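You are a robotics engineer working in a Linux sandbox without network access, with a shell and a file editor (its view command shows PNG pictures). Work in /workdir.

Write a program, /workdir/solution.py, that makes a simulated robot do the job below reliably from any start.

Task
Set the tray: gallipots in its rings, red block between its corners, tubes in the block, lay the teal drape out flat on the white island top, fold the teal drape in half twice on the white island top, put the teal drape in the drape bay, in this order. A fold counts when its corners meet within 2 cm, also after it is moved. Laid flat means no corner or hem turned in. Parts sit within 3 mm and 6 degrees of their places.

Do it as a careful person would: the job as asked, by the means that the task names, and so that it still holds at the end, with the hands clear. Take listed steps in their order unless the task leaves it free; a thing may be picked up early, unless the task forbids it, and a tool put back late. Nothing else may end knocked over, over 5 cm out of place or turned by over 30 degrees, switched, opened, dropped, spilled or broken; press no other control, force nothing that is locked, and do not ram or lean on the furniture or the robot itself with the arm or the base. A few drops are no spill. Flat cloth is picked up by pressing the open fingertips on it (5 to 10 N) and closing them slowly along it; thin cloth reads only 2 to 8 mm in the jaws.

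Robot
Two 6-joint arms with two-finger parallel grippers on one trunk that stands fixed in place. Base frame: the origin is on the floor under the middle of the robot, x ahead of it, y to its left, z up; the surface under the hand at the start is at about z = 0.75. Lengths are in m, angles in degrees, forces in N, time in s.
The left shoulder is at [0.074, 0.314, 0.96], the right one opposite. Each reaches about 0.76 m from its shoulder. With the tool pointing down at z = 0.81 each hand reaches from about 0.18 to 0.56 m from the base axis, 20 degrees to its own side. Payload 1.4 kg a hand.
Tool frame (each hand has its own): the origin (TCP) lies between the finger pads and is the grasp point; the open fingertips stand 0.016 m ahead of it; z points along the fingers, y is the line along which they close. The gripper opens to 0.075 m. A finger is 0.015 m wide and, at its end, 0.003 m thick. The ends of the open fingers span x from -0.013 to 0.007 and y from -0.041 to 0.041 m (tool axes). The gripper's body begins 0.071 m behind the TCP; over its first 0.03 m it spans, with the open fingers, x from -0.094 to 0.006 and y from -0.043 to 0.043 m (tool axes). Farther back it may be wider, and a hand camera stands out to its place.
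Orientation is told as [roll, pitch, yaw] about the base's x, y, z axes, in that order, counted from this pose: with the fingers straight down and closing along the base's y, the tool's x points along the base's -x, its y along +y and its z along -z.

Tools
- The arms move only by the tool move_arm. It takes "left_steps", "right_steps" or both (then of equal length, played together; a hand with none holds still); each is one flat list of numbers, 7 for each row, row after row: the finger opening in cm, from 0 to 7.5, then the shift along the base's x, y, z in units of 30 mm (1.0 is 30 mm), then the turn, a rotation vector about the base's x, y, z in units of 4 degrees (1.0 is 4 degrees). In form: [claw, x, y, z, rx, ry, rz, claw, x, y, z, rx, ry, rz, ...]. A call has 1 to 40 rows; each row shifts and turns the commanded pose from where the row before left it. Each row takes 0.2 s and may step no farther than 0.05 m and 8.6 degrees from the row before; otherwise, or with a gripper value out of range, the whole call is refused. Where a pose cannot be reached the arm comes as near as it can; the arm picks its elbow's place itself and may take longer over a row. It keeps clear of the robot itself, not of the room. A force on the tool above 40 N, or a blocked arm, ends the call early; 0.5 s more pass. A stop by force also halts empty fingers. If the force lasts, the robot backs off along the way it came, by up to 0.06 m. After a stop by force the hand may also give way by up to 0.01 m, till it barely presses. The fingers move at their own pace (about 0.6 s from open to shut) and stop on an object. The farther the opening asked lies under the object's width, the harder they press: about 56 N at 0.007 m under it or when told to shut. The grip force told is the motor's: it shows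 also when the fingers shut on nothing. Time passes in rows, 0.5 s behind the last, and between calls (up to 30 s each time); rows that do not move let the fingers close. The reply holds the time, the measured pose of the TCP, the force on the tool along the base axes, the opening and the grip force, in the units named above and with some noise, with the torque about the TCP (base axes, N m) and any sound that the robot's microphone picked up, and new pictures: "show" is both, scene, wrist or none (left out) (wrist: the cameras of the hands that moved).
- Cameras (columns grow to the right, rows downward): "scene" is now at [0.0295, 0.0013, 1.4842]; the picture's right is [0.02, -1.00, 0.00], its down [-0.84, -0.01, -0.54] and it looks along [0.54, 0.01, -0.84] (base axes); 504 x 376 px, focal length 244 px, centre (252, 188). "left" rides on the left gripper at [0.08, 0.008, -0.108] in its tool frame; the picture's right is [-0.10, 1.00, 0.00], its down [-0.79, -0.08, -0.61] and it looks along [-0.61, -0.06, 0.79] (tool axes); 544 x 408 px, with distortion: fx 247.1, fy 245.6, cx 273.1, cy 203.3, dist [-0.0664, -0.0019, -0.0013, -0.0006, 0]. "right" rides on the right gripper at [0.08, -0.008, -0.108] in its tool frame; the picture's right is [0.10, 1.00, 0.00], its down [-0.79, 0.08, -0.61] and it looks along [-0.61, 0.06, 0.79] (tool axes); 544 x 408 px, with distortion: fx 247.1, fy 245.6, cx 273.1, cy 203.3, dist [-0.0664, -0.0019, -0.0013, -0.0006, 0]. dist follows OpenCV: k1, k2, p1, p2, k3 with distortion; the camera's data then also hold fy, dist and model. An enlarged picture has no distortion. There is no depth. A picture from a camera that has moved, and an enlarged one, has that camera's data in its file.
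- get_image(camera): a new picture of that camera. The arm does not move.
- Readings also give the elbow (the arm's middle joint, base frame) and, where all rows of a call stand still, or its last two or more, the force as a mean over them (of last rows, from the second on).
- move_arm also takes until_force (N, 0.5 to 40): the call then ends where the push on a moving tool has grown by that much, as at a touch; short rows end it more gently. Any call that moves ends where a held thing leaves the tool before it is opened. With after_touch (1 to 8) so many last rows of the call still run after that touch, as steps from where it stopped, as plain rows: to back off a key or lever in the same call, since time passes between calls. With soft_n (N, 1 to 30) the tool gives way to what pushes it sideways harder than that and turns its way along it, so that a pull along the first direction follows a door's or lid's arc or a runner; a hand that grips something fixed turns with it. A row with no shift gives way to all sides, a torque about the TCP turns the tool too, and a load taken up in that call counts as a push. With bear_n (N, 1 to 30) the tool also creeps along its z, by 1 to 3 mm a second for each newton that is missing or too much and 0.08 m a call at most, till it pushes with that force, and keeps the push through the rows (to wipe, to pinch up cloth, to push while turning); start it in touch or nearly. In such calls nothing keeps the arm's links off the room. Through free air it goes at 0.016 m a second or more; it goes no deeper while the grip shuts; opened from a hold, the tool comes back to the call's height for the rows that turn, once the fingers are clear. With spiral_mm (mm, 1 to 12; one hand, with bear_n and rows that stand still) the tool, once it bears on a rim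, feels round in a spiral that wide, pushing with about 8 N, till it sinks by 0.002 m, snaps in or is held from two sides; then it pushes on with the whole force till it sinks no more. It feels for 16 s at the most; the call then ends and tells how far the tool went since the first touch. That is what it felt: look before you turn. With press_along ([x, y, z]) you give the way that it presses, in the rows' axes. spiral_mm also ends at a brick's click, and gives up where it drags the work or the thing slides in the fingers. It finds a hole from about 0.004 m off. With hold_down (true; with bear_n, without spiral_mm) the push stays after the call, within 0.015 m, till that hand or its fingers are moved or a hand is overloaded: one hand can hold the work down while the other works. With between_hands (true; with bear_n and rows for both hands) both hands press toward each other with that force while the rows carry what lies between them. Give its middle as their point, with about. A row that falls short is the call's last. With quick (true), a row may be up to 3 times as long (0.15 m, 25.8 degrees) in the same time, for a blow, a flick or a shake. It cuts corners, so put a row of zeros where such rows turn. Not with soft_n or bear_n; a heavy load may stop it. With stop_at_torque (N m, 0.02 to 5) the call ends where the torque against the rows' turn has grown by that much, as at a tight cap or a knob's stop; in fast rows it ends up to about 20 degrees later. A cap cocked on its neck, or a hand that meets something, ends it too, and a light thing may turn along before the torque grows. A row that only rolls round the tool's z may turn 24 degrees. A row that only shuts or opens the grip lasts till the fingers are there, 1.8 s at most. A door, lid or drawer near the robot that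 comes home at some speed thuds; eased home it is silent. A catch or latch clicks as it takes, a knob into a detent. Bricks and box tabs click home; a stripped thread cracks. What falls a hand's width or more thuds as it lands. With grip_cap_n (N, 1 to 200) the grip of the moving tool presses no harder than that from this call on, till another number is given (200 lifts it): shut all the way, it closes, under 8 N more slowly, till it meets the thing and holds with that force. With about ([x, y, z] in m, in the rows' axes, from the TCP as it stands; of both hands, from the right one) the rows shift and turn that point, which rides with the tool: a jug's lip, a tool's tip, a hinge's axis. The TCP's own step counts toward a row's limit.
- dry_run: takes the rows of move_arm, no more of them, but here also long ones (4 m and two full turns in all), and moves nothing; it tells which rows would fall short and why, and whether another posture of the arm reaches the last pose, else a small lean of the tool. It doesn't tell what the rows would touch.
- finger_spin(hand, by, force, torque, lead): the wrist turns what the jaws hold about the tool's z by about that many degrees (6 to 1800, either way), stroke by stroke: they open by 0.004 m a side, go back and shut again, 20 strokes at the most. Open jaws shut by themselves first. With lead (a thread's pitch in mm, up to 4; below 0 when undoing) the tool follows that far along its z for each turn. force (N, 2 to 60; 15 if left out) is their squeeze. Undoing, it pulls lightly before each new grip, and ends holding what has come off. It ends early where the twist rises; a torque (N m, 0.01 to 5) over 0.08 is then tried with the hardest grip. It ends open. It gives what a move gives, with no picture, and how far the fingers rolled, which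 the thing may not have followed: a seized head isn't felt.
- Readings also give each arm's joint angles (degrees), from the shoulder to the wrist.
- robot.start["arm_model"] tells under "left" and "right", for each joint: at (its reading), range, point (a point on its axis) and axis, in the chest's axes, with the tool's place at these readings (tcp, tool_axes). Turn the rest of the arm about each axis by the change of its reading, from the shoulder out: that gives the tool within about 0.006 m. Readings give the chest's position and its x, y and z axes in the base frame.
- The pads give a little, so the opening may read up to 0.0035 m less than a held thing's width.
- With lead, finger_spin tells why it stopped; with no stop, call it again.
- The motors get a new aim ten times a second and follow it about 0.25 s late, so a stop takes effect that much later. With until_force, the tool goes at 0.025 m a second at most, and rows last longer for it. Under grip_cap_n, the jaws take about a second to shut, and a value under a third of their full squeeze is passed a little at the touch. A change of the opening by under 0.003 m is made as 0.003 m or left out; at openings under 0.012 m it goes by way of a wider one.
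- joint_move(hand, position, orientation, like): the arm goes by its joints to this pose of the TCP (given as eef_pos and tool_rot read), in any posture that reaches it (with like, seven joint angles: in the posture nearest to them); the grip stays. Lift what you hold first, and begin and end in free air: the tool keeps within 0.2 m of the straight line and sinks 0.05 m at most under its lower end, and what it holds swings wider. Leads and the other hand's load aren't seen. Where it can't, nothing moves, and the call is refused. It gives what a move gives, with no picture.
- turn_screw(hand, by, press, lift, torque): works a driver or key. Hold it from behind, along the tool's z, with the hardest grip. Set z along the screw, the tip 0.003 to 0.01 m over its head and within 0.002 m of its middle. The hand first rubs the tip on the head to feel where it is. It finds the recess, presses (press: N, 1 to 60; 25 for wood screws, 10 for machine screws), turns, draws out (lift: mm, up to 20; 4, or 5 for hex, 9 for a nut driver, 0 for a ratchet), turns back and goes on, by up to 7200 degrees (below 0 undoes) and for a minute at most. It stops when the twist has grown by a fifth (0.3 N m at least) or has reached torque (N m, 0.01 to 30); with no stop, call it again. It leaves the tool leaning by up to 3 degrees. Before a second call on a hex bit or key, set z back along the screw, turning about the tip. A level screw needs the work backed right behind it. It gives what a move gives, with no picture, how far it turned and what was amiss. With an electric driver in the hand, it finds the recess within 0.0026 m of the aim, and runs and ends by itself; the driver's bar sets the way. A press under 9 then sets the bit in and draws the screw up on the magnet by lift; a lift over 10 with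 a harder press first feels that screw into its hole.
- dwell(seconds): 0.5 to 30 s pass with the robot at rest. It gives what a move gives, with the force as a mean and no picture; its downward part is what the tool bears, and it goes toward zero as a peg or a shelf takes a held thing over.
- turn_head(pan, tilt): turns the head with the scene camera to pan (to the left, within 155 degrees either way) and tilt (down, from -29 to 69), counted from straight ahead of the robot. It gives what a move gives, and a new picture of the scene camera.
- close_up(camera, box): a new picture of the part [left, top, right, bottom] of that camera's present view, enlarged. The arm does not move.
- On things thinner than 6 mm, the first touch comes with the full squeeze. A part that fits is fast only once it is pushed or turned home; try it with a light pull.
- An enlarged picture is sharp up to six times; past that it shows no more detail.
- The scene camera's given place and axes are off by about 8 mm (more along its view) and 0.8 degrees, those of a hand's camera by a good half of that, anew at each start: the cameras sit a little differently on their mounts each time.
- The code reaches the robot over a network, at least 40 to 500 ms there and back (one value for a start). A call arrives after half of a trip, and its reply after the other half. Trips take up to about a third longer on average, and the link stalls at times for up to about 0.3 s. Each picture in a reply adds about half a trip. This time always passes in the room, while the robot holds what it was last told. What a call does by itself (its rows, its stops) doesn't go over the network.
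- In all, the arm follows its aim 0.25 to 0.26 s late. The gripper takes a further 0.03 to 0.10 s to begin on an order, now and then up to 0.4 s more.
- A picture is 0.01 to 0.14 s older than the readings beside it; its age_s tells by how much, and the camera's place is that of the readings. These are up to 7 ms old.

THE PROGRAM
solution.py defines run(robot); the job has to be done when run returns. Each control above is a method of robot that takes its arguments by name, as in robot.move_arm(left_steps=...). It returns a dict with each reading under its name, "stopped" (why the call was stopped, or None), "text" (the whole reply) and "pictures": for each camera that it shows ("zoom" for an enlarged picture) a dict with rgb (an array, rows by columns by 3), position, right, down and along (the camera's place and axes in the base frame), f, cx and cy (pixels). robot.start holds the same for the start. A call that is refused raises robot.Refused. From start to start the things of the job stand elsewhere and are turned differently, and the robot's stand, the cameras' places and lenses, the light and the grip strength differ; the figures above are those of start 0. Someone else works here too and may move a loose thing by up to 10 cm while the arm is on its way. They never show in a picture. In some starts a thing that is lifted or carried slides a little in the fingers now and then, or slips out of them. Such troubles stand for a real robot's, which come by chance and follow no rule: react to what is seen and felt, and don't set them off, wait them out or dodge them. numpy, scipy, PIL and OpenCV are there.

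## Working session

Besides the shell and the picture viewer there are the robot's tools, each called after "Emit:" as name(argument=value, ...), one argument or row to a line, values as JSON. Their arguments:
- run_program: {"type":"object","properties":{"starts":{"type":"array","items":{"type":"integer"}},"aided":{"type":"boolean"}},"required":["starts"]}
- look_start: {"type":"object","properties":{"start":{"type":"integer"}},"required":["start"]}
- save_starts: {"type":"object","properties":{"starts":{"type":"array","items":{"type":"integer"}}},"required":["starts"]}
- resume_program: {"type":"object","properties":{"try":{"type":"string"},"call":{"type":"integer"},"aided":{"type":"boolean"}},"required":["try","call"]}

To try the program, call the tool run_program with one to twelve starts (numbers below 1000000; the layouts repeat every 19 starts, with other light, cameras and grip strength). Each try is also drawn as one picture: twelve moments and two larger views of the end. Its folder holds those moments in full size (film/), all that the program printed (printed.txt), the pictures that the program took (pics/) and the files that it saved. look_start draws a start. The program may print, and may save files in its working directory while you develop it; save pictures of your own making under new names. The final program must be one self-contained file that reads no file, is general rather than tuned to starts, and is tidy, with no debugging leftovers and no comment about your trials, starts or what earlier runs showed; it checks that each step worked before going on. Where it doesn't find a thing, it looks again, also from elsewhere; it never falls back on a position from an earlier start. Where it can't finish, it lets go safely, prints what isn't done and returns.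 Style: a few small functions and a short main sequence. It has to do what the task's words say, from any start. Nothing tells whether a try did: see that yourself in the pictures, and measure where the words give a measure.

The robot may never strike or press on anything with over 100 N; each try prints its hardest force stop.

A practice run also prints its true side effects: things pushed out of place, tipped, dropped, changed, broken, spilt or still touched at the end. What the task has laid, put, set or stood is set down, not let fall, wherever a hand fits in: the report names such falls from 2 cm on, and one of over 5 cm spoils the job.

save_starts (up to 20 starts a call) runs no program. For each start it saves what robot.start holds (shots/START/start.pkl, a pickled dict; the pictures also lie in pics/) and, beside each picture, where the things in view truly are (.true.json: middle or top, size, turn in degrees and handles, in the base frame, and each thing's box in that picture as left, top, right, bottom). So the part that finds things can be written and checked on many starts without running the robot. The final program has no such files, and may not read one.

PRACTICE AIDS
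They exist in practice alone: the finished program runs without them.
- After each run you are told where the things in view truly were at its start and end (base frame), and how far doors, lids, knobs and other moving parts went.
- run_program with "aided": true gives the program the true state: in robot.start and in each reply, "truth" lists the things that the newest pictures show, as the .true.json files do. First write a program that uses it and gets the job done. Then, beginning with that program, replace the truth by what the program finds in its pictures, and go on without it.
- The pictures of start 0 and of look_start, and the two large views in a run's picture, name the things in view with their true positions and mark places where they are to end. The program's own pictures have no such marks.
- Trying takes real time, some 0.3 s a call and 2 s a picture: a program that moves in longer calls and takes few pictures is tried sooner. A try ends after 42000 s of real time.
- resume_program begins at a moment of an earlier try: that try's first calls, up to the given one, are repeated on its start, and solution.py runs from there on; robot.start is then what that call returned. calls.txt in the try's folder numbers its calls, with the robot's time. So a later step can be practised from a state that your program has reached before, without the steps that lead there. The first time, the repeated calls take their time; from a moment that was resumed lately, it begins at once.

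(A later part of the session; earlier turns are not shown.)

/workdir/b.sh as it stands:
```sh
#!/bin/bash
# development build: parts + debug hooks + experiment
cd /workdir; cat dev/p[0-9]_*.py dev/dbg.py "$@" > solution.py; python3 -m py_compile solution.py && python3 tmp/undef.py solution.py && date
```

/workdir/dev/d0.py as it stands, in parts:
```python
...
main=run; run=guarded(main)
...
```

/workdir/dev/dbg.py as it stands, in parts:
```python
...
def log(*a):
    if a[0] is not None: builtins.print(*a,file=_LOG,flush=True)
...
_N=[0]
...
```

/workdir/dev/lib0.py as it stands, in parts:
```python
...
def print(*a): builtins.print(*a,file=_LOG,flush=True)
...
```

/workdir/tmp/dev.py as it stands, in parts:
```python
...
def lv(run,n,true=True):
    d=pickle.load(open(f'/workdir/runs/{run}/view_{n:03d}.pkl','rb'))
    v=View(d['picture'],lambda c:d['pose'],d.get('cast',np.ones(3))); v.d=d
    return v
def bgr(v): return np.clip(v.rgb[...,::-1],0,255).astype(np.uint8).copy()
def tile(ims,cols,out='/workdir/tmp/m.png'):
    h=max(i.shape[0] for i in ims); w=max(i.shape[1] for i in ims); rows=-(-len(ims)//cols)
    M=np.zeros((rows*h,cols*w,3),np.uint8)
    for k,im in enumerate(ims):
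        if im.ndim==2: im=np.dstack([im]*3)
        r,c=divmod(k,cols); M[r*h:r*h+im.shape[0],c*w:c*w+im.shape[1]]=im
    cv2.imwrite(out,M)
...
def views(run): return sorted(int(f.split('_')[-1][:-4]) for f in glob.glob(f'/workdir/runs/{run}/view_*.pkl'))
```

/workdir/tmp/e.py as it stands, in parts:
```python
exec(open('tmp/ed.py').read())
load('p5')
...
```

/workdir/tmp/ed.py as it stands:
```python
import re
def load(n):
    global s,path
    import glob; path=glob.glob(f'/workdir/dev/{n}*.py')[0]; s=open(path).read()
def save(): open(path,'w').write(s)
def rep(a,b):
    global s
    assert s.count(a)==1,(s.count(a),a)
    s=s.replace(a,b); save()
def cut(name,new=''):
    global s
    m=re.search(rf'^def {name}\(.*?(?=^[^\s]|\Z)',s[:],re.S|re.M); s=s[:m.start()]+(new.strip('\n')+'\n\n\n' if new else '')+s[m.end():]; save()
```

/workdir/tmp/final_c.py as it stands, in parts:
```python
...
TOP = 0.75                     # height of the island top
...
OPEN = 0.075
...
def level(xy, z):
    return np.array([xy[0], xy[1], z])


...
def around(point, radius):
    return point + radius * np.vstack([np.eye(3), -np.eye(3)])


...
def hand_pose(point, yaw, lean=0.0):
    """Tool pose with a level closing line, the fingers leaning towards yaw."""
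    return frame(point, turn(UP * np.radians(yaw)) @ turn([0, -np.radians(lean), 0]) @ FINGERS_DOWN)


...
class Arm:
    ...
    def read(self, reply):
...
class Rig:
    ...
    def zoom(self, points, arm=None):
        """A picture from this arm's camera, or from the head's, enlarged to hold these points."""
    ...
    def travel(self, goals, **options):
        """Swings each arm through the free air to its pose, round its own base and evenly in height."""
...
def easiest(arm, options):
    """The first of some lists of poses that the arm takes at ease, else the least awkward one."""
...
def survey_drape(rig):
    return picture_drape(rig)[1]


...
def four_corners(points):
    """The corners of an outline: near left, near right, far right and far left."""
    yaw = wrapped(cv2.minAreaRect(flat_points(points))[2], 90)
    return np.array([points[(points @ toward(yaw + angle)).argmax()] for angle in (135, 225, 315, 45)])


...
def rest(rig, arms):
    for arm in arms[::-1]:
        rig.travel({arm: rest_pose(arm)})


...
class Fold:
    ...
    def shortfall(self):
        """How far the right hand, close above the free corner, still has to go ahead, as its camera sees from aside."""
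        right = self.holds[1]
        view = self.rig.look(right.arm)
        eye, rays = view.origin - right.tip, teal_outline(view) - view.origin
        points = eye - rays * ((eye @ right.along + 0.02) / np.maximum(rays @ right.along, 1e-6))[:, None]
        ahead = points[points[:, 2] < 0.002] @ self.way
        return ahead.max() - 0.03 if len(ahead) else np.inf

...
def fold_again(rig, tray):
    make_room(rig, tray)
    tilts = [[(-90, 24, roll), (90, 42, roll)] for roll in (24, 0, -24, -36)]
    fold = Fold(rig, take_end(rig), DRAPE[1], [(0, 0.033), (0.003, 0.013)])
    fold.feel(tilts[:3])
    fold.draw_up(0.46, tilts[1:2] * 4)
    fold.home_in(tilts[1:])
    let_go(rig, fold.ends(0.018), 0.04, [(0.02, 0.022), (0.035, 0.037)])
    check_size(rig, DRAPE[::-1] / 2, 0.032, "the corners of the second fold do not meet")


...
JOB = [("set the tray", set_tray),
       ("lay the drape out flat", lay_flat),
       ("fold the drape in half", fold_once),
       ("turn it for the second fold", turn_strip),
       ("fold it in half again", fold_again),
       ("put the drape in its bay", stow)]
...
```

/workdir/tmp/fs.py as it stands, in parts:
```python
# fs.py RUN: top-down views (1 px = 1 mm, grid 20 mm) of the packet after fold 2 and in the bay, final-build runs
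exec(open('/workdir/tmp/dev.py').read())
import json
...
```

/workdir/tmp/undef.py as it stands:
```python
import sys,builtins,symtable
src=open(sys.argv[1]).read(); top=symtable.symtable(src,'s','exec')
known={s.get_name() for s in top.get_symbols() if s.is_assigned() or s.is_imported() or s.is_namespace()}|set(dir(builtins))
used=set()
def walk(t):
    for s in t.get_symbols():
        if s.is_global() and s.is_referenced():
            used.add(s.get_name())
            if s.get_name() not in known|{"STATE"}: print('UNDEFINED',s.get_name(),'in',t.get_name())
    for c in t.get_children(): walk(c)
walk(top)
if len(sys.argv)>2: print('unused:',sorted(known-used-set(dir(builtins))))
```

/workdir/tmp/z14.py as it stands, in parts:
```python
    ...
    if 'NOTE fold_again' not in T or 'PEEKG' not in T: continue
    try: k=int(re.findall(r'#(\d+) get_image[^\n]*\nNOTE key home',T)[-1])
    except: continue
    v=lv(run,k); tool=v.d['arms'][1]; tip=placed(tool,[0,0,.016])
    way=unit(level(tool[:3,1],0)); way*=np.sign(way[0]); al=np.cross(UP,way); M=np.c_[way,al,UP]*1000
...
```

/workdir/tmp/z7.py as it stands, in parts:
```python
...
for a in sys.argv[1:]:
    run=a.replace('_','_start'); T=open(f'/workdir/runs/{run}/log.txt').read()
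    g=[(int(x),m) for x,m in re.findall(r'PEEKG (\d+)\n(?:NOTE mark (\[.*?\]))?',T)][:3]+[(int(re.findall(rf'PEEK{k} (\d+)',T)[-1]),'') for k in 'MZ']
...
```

View /workdir/tmp/m.png

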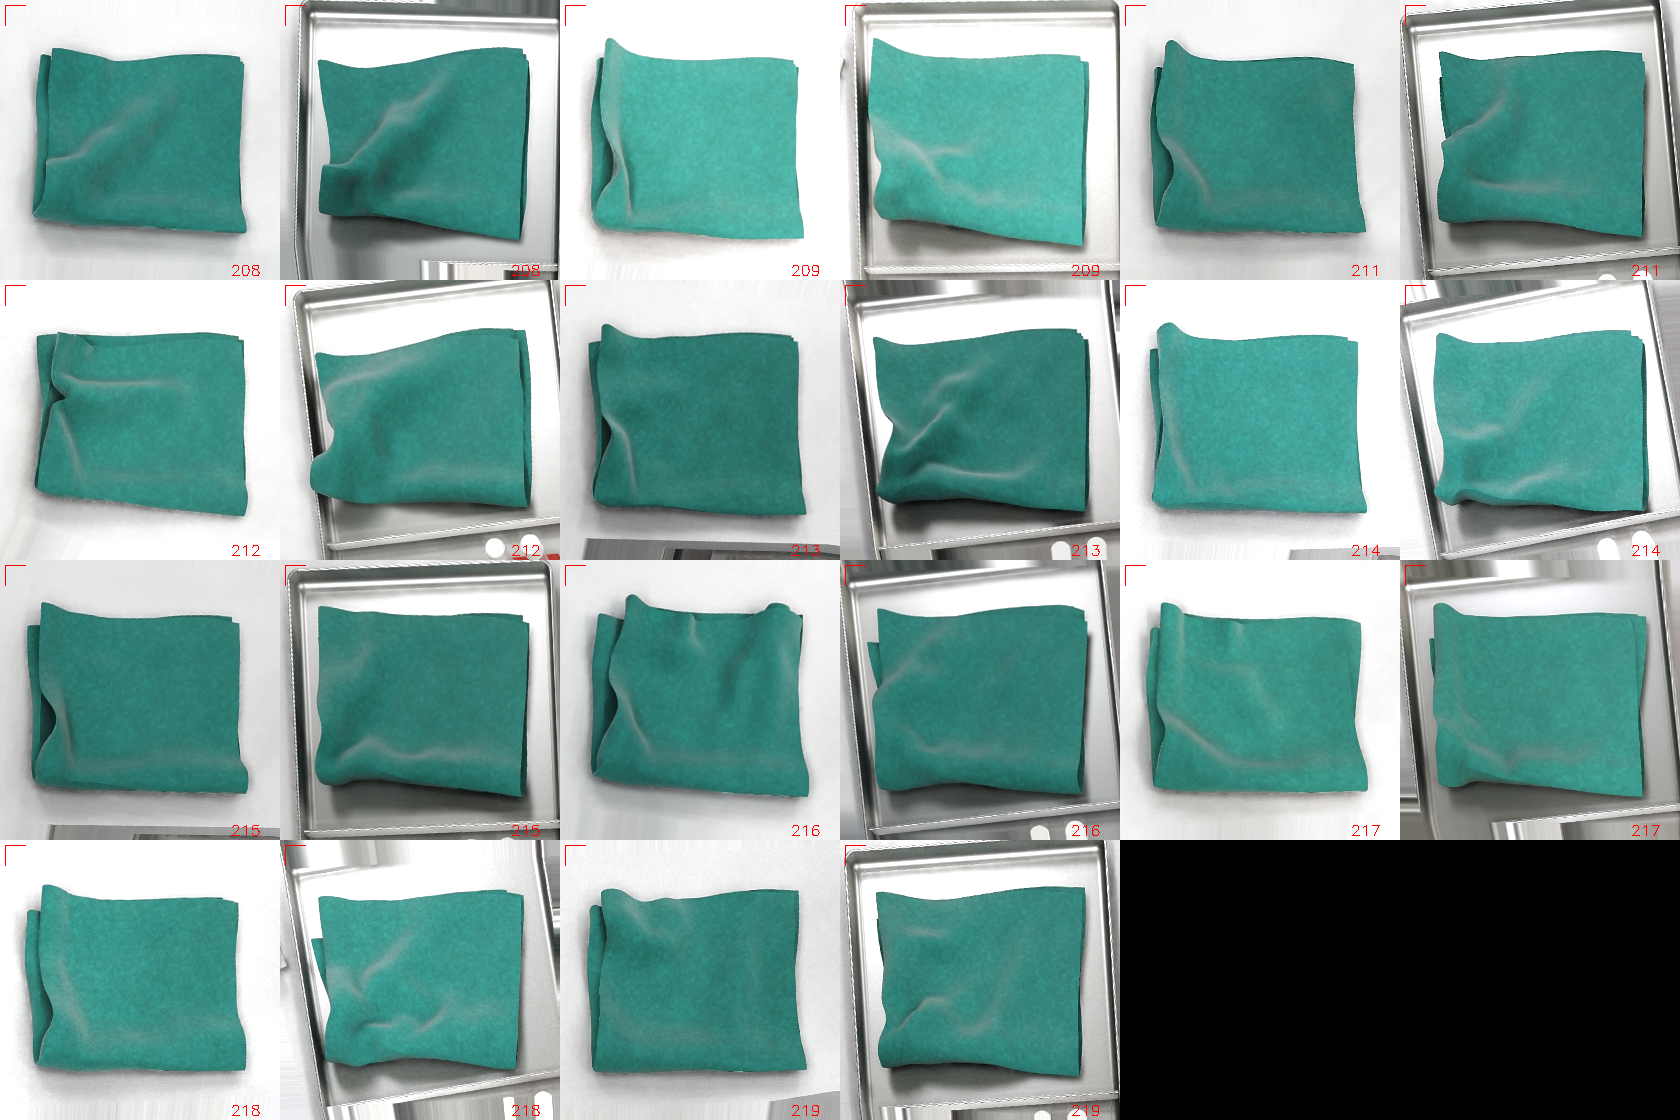

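```bash
cd /workdir && cat > tmp/z18.py <<'EOF'
exec(open('/workdir/tmp/dev.py').read())
import re
ims=[]
for r in sys.argv[1:]:
    run=r.replace('_','_start'); T=open(f'/workdir/runs/{run}/log.txt').read()
    k=int(re.findall(r'#(\d+) get_image[^\n]*\nNOTE key home',T)[-1])
    L=[n for n in views(run) if n>k-40 and lv(run,n).d['side']=='left']
    print(r,k,L)
    for n in [n for n in L if n<k][-5:][::2]+[n for n in L if n>k][:3:2]:
        im=cv2.resize(bgr(lv(run,n))[::-1,::-1],(360,270),interpolation=cv2.INTER_AREA); cv2.putText(im,f'{r}#{n}',(3,12),0,0.42,(0,0,255)); ims.append(im)
tile(ims,5)
EOF
python3 tmp/z18.py 164_151 164_168 164_201 164_207; cat dev/d0.py | head -32; cat dev/e47.py r.sh; grep -n -A8 "^def V" dev/dbg.py
```

```text
164_151 204 [165, 167, 170, 172, 174, 177, 190, 193, 197, 201, 228]
164_168 204 [165, 167, 170, 172, 174, 177, 190, 193, 197, 201, 228]
164_201 198 [159, 161, 164, 166, 168, 171, 184, 187, 191, 195, 224]
164_207 201 [162, 164, 167, 169, 171, 174, 187, 190, 194, 198, 228]
FREE=[None]; BOX=[None]; P={}
def V(name,default): return P.get(name,default)
NAMES={GALLIPOT:'steel gallipot',BLOCK:'red tube block',TUBE:'flushing tube'}
def check(part,tray,pose):
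    if not TRUTH: return
    O=level(np.array(TRUTH['transfer tray'][0]['centre'])+[-0.1277,-0.0012,0],FLOOR); c=placed(np.linalg.inv(tray)@pose,UP*part.size[2]/2)
    if part is TUBE: O=np.array(TRUTH['red tube block'][0]['centre'])-UP*0.014-CORNERS
    t=min(TRUTH[NAMES[part]],key=lambda t:np.linalg.norm(t['centre']-O-c))
    log('NOTE    true-est',((t['centre']-O-c)*1000).round(1),'tilt',t['tilt'])
def failed():
    import traceback; e=sys.exc_info()[1]; log('NOTE FAILED',repr(e),[(fr.name,fr.lineno) for fr in traceback.extract_tb(e.__traceback__)])
def guarded(f):
    def run(robot):
        try: f(robot)
        except Exception: failed()
    return run
def mm(v): return (np.asarray(v)*1000).round().astype(int).tolist()
FOUR=((0,3),(1,3),(2,3)); TWO=((0,3),(1,2))
def pairs(rig,name,ps=TWO):
    if not TRUTH: return
    c=corners(rig); log('NOTE',name,[mm(c[a]-c[b]) for a,b in ps],'max',int(1000*max(np.linalg.norm(c[a]-c[b]) for a,b in (ps if len(ps)==2 else [(i,j) for i in range(4) for j in range(i)]))))
def note_free(hold,corner,free):
    if not TRUTH: return
    c=np.array(TRUTH['teal drape'][0]['own_corners']); true=c[np.linalg.norm(c-free[hold],axis=1).argmin()]
    log('NOTE free',hold.arm.side,None if corner is None else (mm((corner-free[hold])[:2]),mm((corner-true)[:2])))
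def note_release(rig,ends):
    if TRUTH: corners(rig)
    f=FREE[0]; FREE[0]=None
    if BOX[0] is not None: log('PEEKM', rig.zoom(BOX[0]).n); log('PEEKR', rig.look(rig.right).n)
    log('NOTE release',[(mm(h.tip-(f[h] if f else 0)),'took',mm([h.taken,h.reach]),'z',h.arm.pose[:3,2].round(2).tolist(),'y',h.arm.pose[:3,1].round(2).tolist()) for h in ends])
def peek(rig,arm):
    if TRUTH: log('PEEKW',rig.zoom(placed(arm.pose,[[0,0.06,0.05],[0,-0.06,0.05],[0,0,-0.03]]),arm).n)
P['play']=0.04
@guarded
def run(robot):
    rig,tray,name=resumed(robot); chain(rig,tray,*[fold_once,turn_strip,fold_again,stow][['lay_flat','fold_once','turned','fold_again'].index(name):3])
#!/bin/bash
# resume build: r.sh 065_2:fold1,065_0:46 files...
cd /workdir; python3 - "$1" <<'PY'
import sys,base64,pickle,re,glob,numpy as np
L=[]
for item in sys.argv[1].split(','):
    r,d=item.split(':'); r=r.replace('_','_start')
    if d.isdigit():
        v=pickle.load(open(f'runs/{r}/view_{int(d):03d}.pkl','rb')); casts={}
        for f in sorted(glob.glob(f'runs/{r}/view_*.pkl')):
            w=pickle.load(open(f,'rb')); casts[w['side'] or 'scene']=w['cast']
            if len(casts)==3: break
        o=v['state'][0]['obstacles']; x=o[72,:3]-o[0,:3]; x/=np.linalg.norm(x); T=np.eye(4); T[:3,:3]=np.c_[x,np.cross([0,0,1],x),[0,0,1]]; T[:3,3]=o[0,:3]-T[:3,:3]@[-0.057,0.13,0.010]
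        st=dict(arms=v['state'],head=v['head'],casts=casts,n=int(d),tray=T)
    else: st=pickle.load(open(f'runs/{r}/{d}.pkl','rb'))
    st['name']=d; st['run']=r
    m=re.search(rf"^{st['n']} ([0-9.]+)",open(f'runs/{r}/calls.txt').read(),re.M); st['time']=float(m.group(1)) if m else 0
    L.append(base64.b64encode(pickle.dumps(st))); print(r,d,'call',st['n'],st['time'])
open('tmp/state.py','w').write(f'STATE={L!r}\n')
PY
shift; ./b.sh tmp/state.py "$@"
```

View /workdir/tmp/m.png

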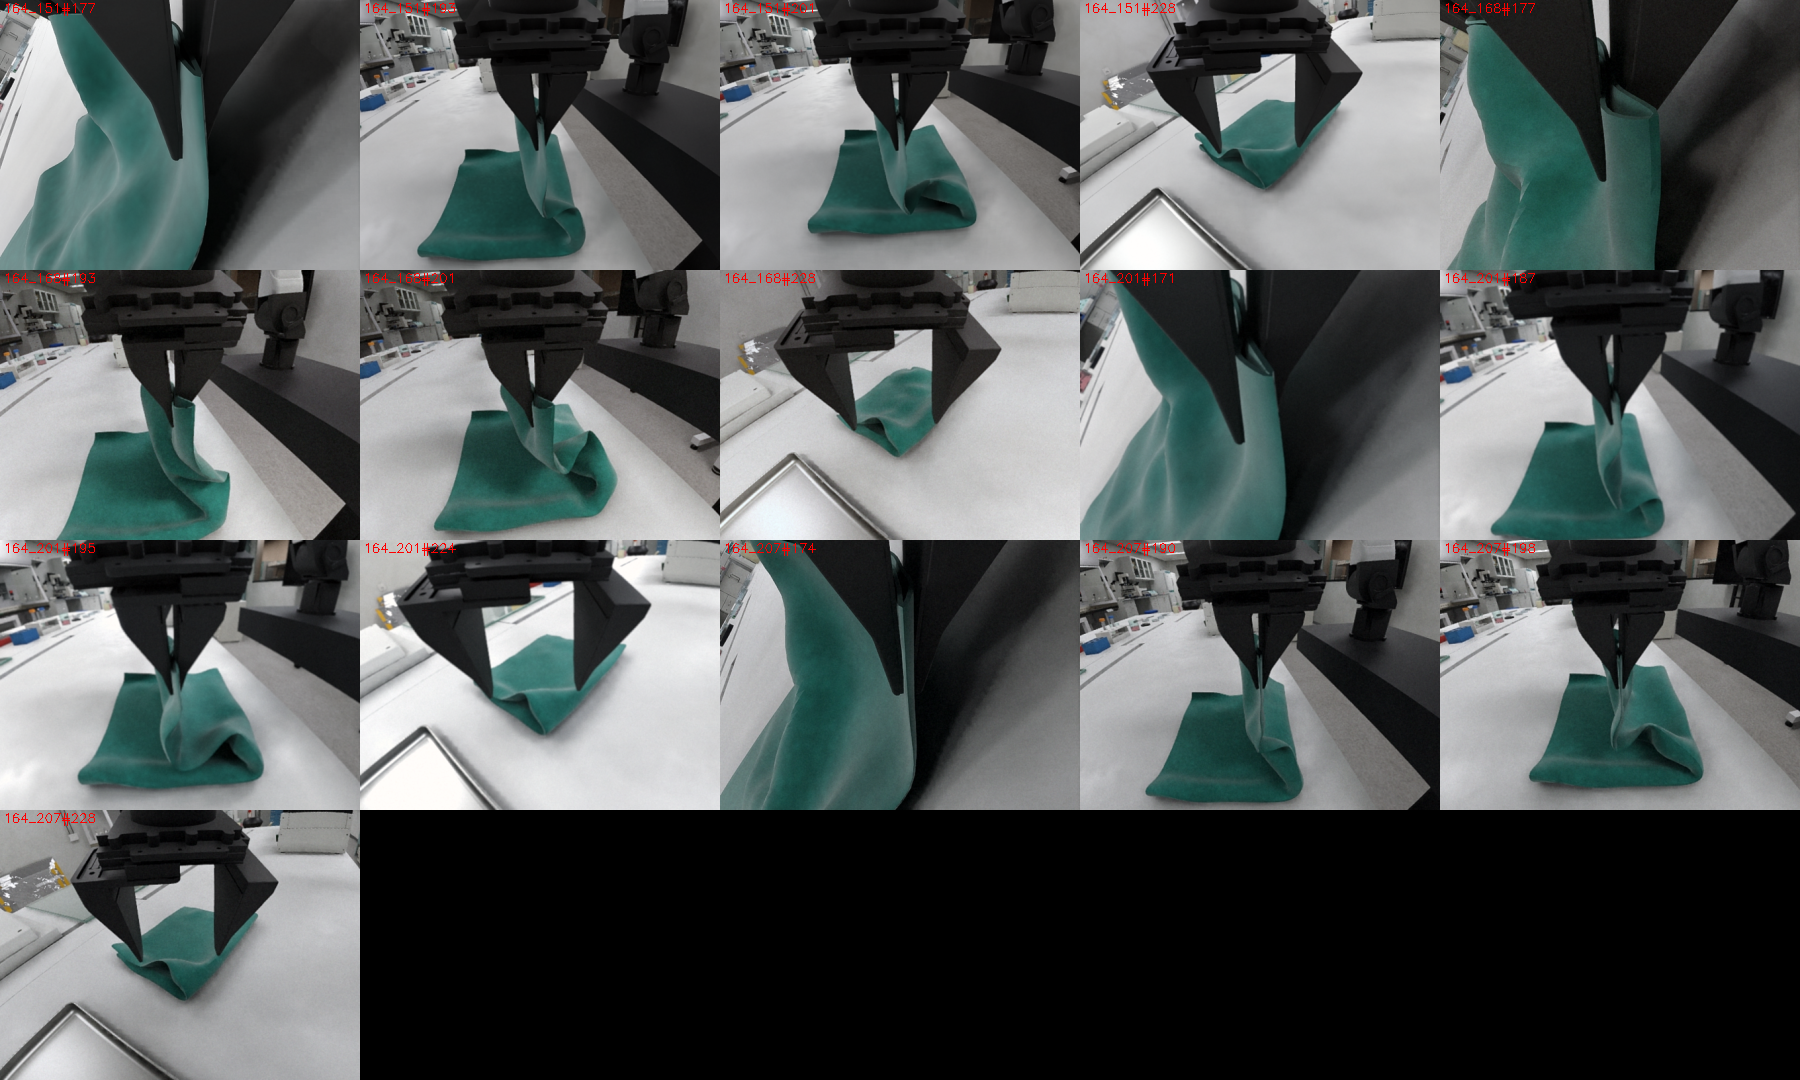

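```bash
cd /workdir && grep -n -A12 "^def main\|^def chain" dev/dbg.py dev/d0.py | head -40; cat > dev/e48.py <<'EOF'
def side_view(rig,tag):
    c=four_corners(survey_drape(rig))[3]; h=_N[0]
    try:
        hand=easiest(rig.left,([hand_pose(level(c,TOP+0.075)+[-0.01,0.02,0],yaw,lean)] for yaw in (-90,-75,-60,-45) for lean in (30,18,42)))[0]
        rig.left.opening=OPEN; rig.travel({rig.left:hand}); log('PEEKX',tag,h,rig.zoom(around(level(c,TOP+0.01)-[0.015,0,0],0.055),rig.left).n); rest(rig,[rig.left])
    except Failed: pass
_stow=stow
def stow(rig,tray):
    side_view(rig,'p')
    try: _stow(rig,tray)
    finally: side_view(rig,'b')
JOB[0]=('x',set_tubes); JOB[-1]=('stow',stow)
@guarded
def run(robot):
    k=int(robot.start['pictures']['scene']['rgb'].sum())%2
    P['leads2']=[(-0.001,[0.042,0.054][k]),(0.004,0.011)]
    log('NOTE key V',k); main(robot)
EOF
python3 - <<'EOF'
exec(open('tmp/ed.py').read())
load('p5')
rep("return ahead.max() - 0.03 if","return ahead.max() - 0.0285 if")
rep("[(0, 0.033), (0.003, 0.013)]","[(-0.001, 0.042), (0.004, 0.011)]")
EOF
./b.sh dev/d0.py dev/e48.py
```

```text
dev/d0.py:48:def chain(rig,tray,*steps):
dev/d0.py-49-    for f in steps: f(rig,tray); stage(rig,tray,f.__name__)
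dev/d0.py-50-LAYOUTS={0: [0.434, -0.245], 1: [0.413, -0.225], 2: [0.353, -0.274], 3: [0.429, -0.178], 4: [0.443, -0.259], 5: [0.461, -0.187], 6: [0.432, -0.176], 7: [0.428, -0.198], 8: [0.418, -0.247], 9: [0.462, -0.344], 10: [0.485, -0.261], 11: [0.469, -0.171], 12: [0.436, -0.18], 13: [0.36, -0.146], 14: [0.379, -0.332], 15: [0.414, -0.339], 16: [0.407, -0.274], 17: [0.376, -0.252], 18: [0.411, -0.253]}
dev/d0.py-51-def layout(robot):
dev/d0.py-52-    c=np.array([t for t in robot.start['truth'] if t['name']=='teal drape'][0]['centre'][:2])
dev/d0.py-53-    return min(LAYOUTS,key=lambda k:np.linalg.norm(c-LAYOUTS[k]))
dev/d0.py-54-main=run; run=guarded(main)
dev/d0.py-55-def peek_held(fold):
dev/d0.py-56-    h=fold.holds[1]
dev/d0.py-57-    if fold.length<0.4: log('PEEKG',fold.rig.zoom(h.tip+np.outer([-0.06,0.06],[1,1,0])).n)
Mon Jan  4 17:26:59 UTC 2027
```

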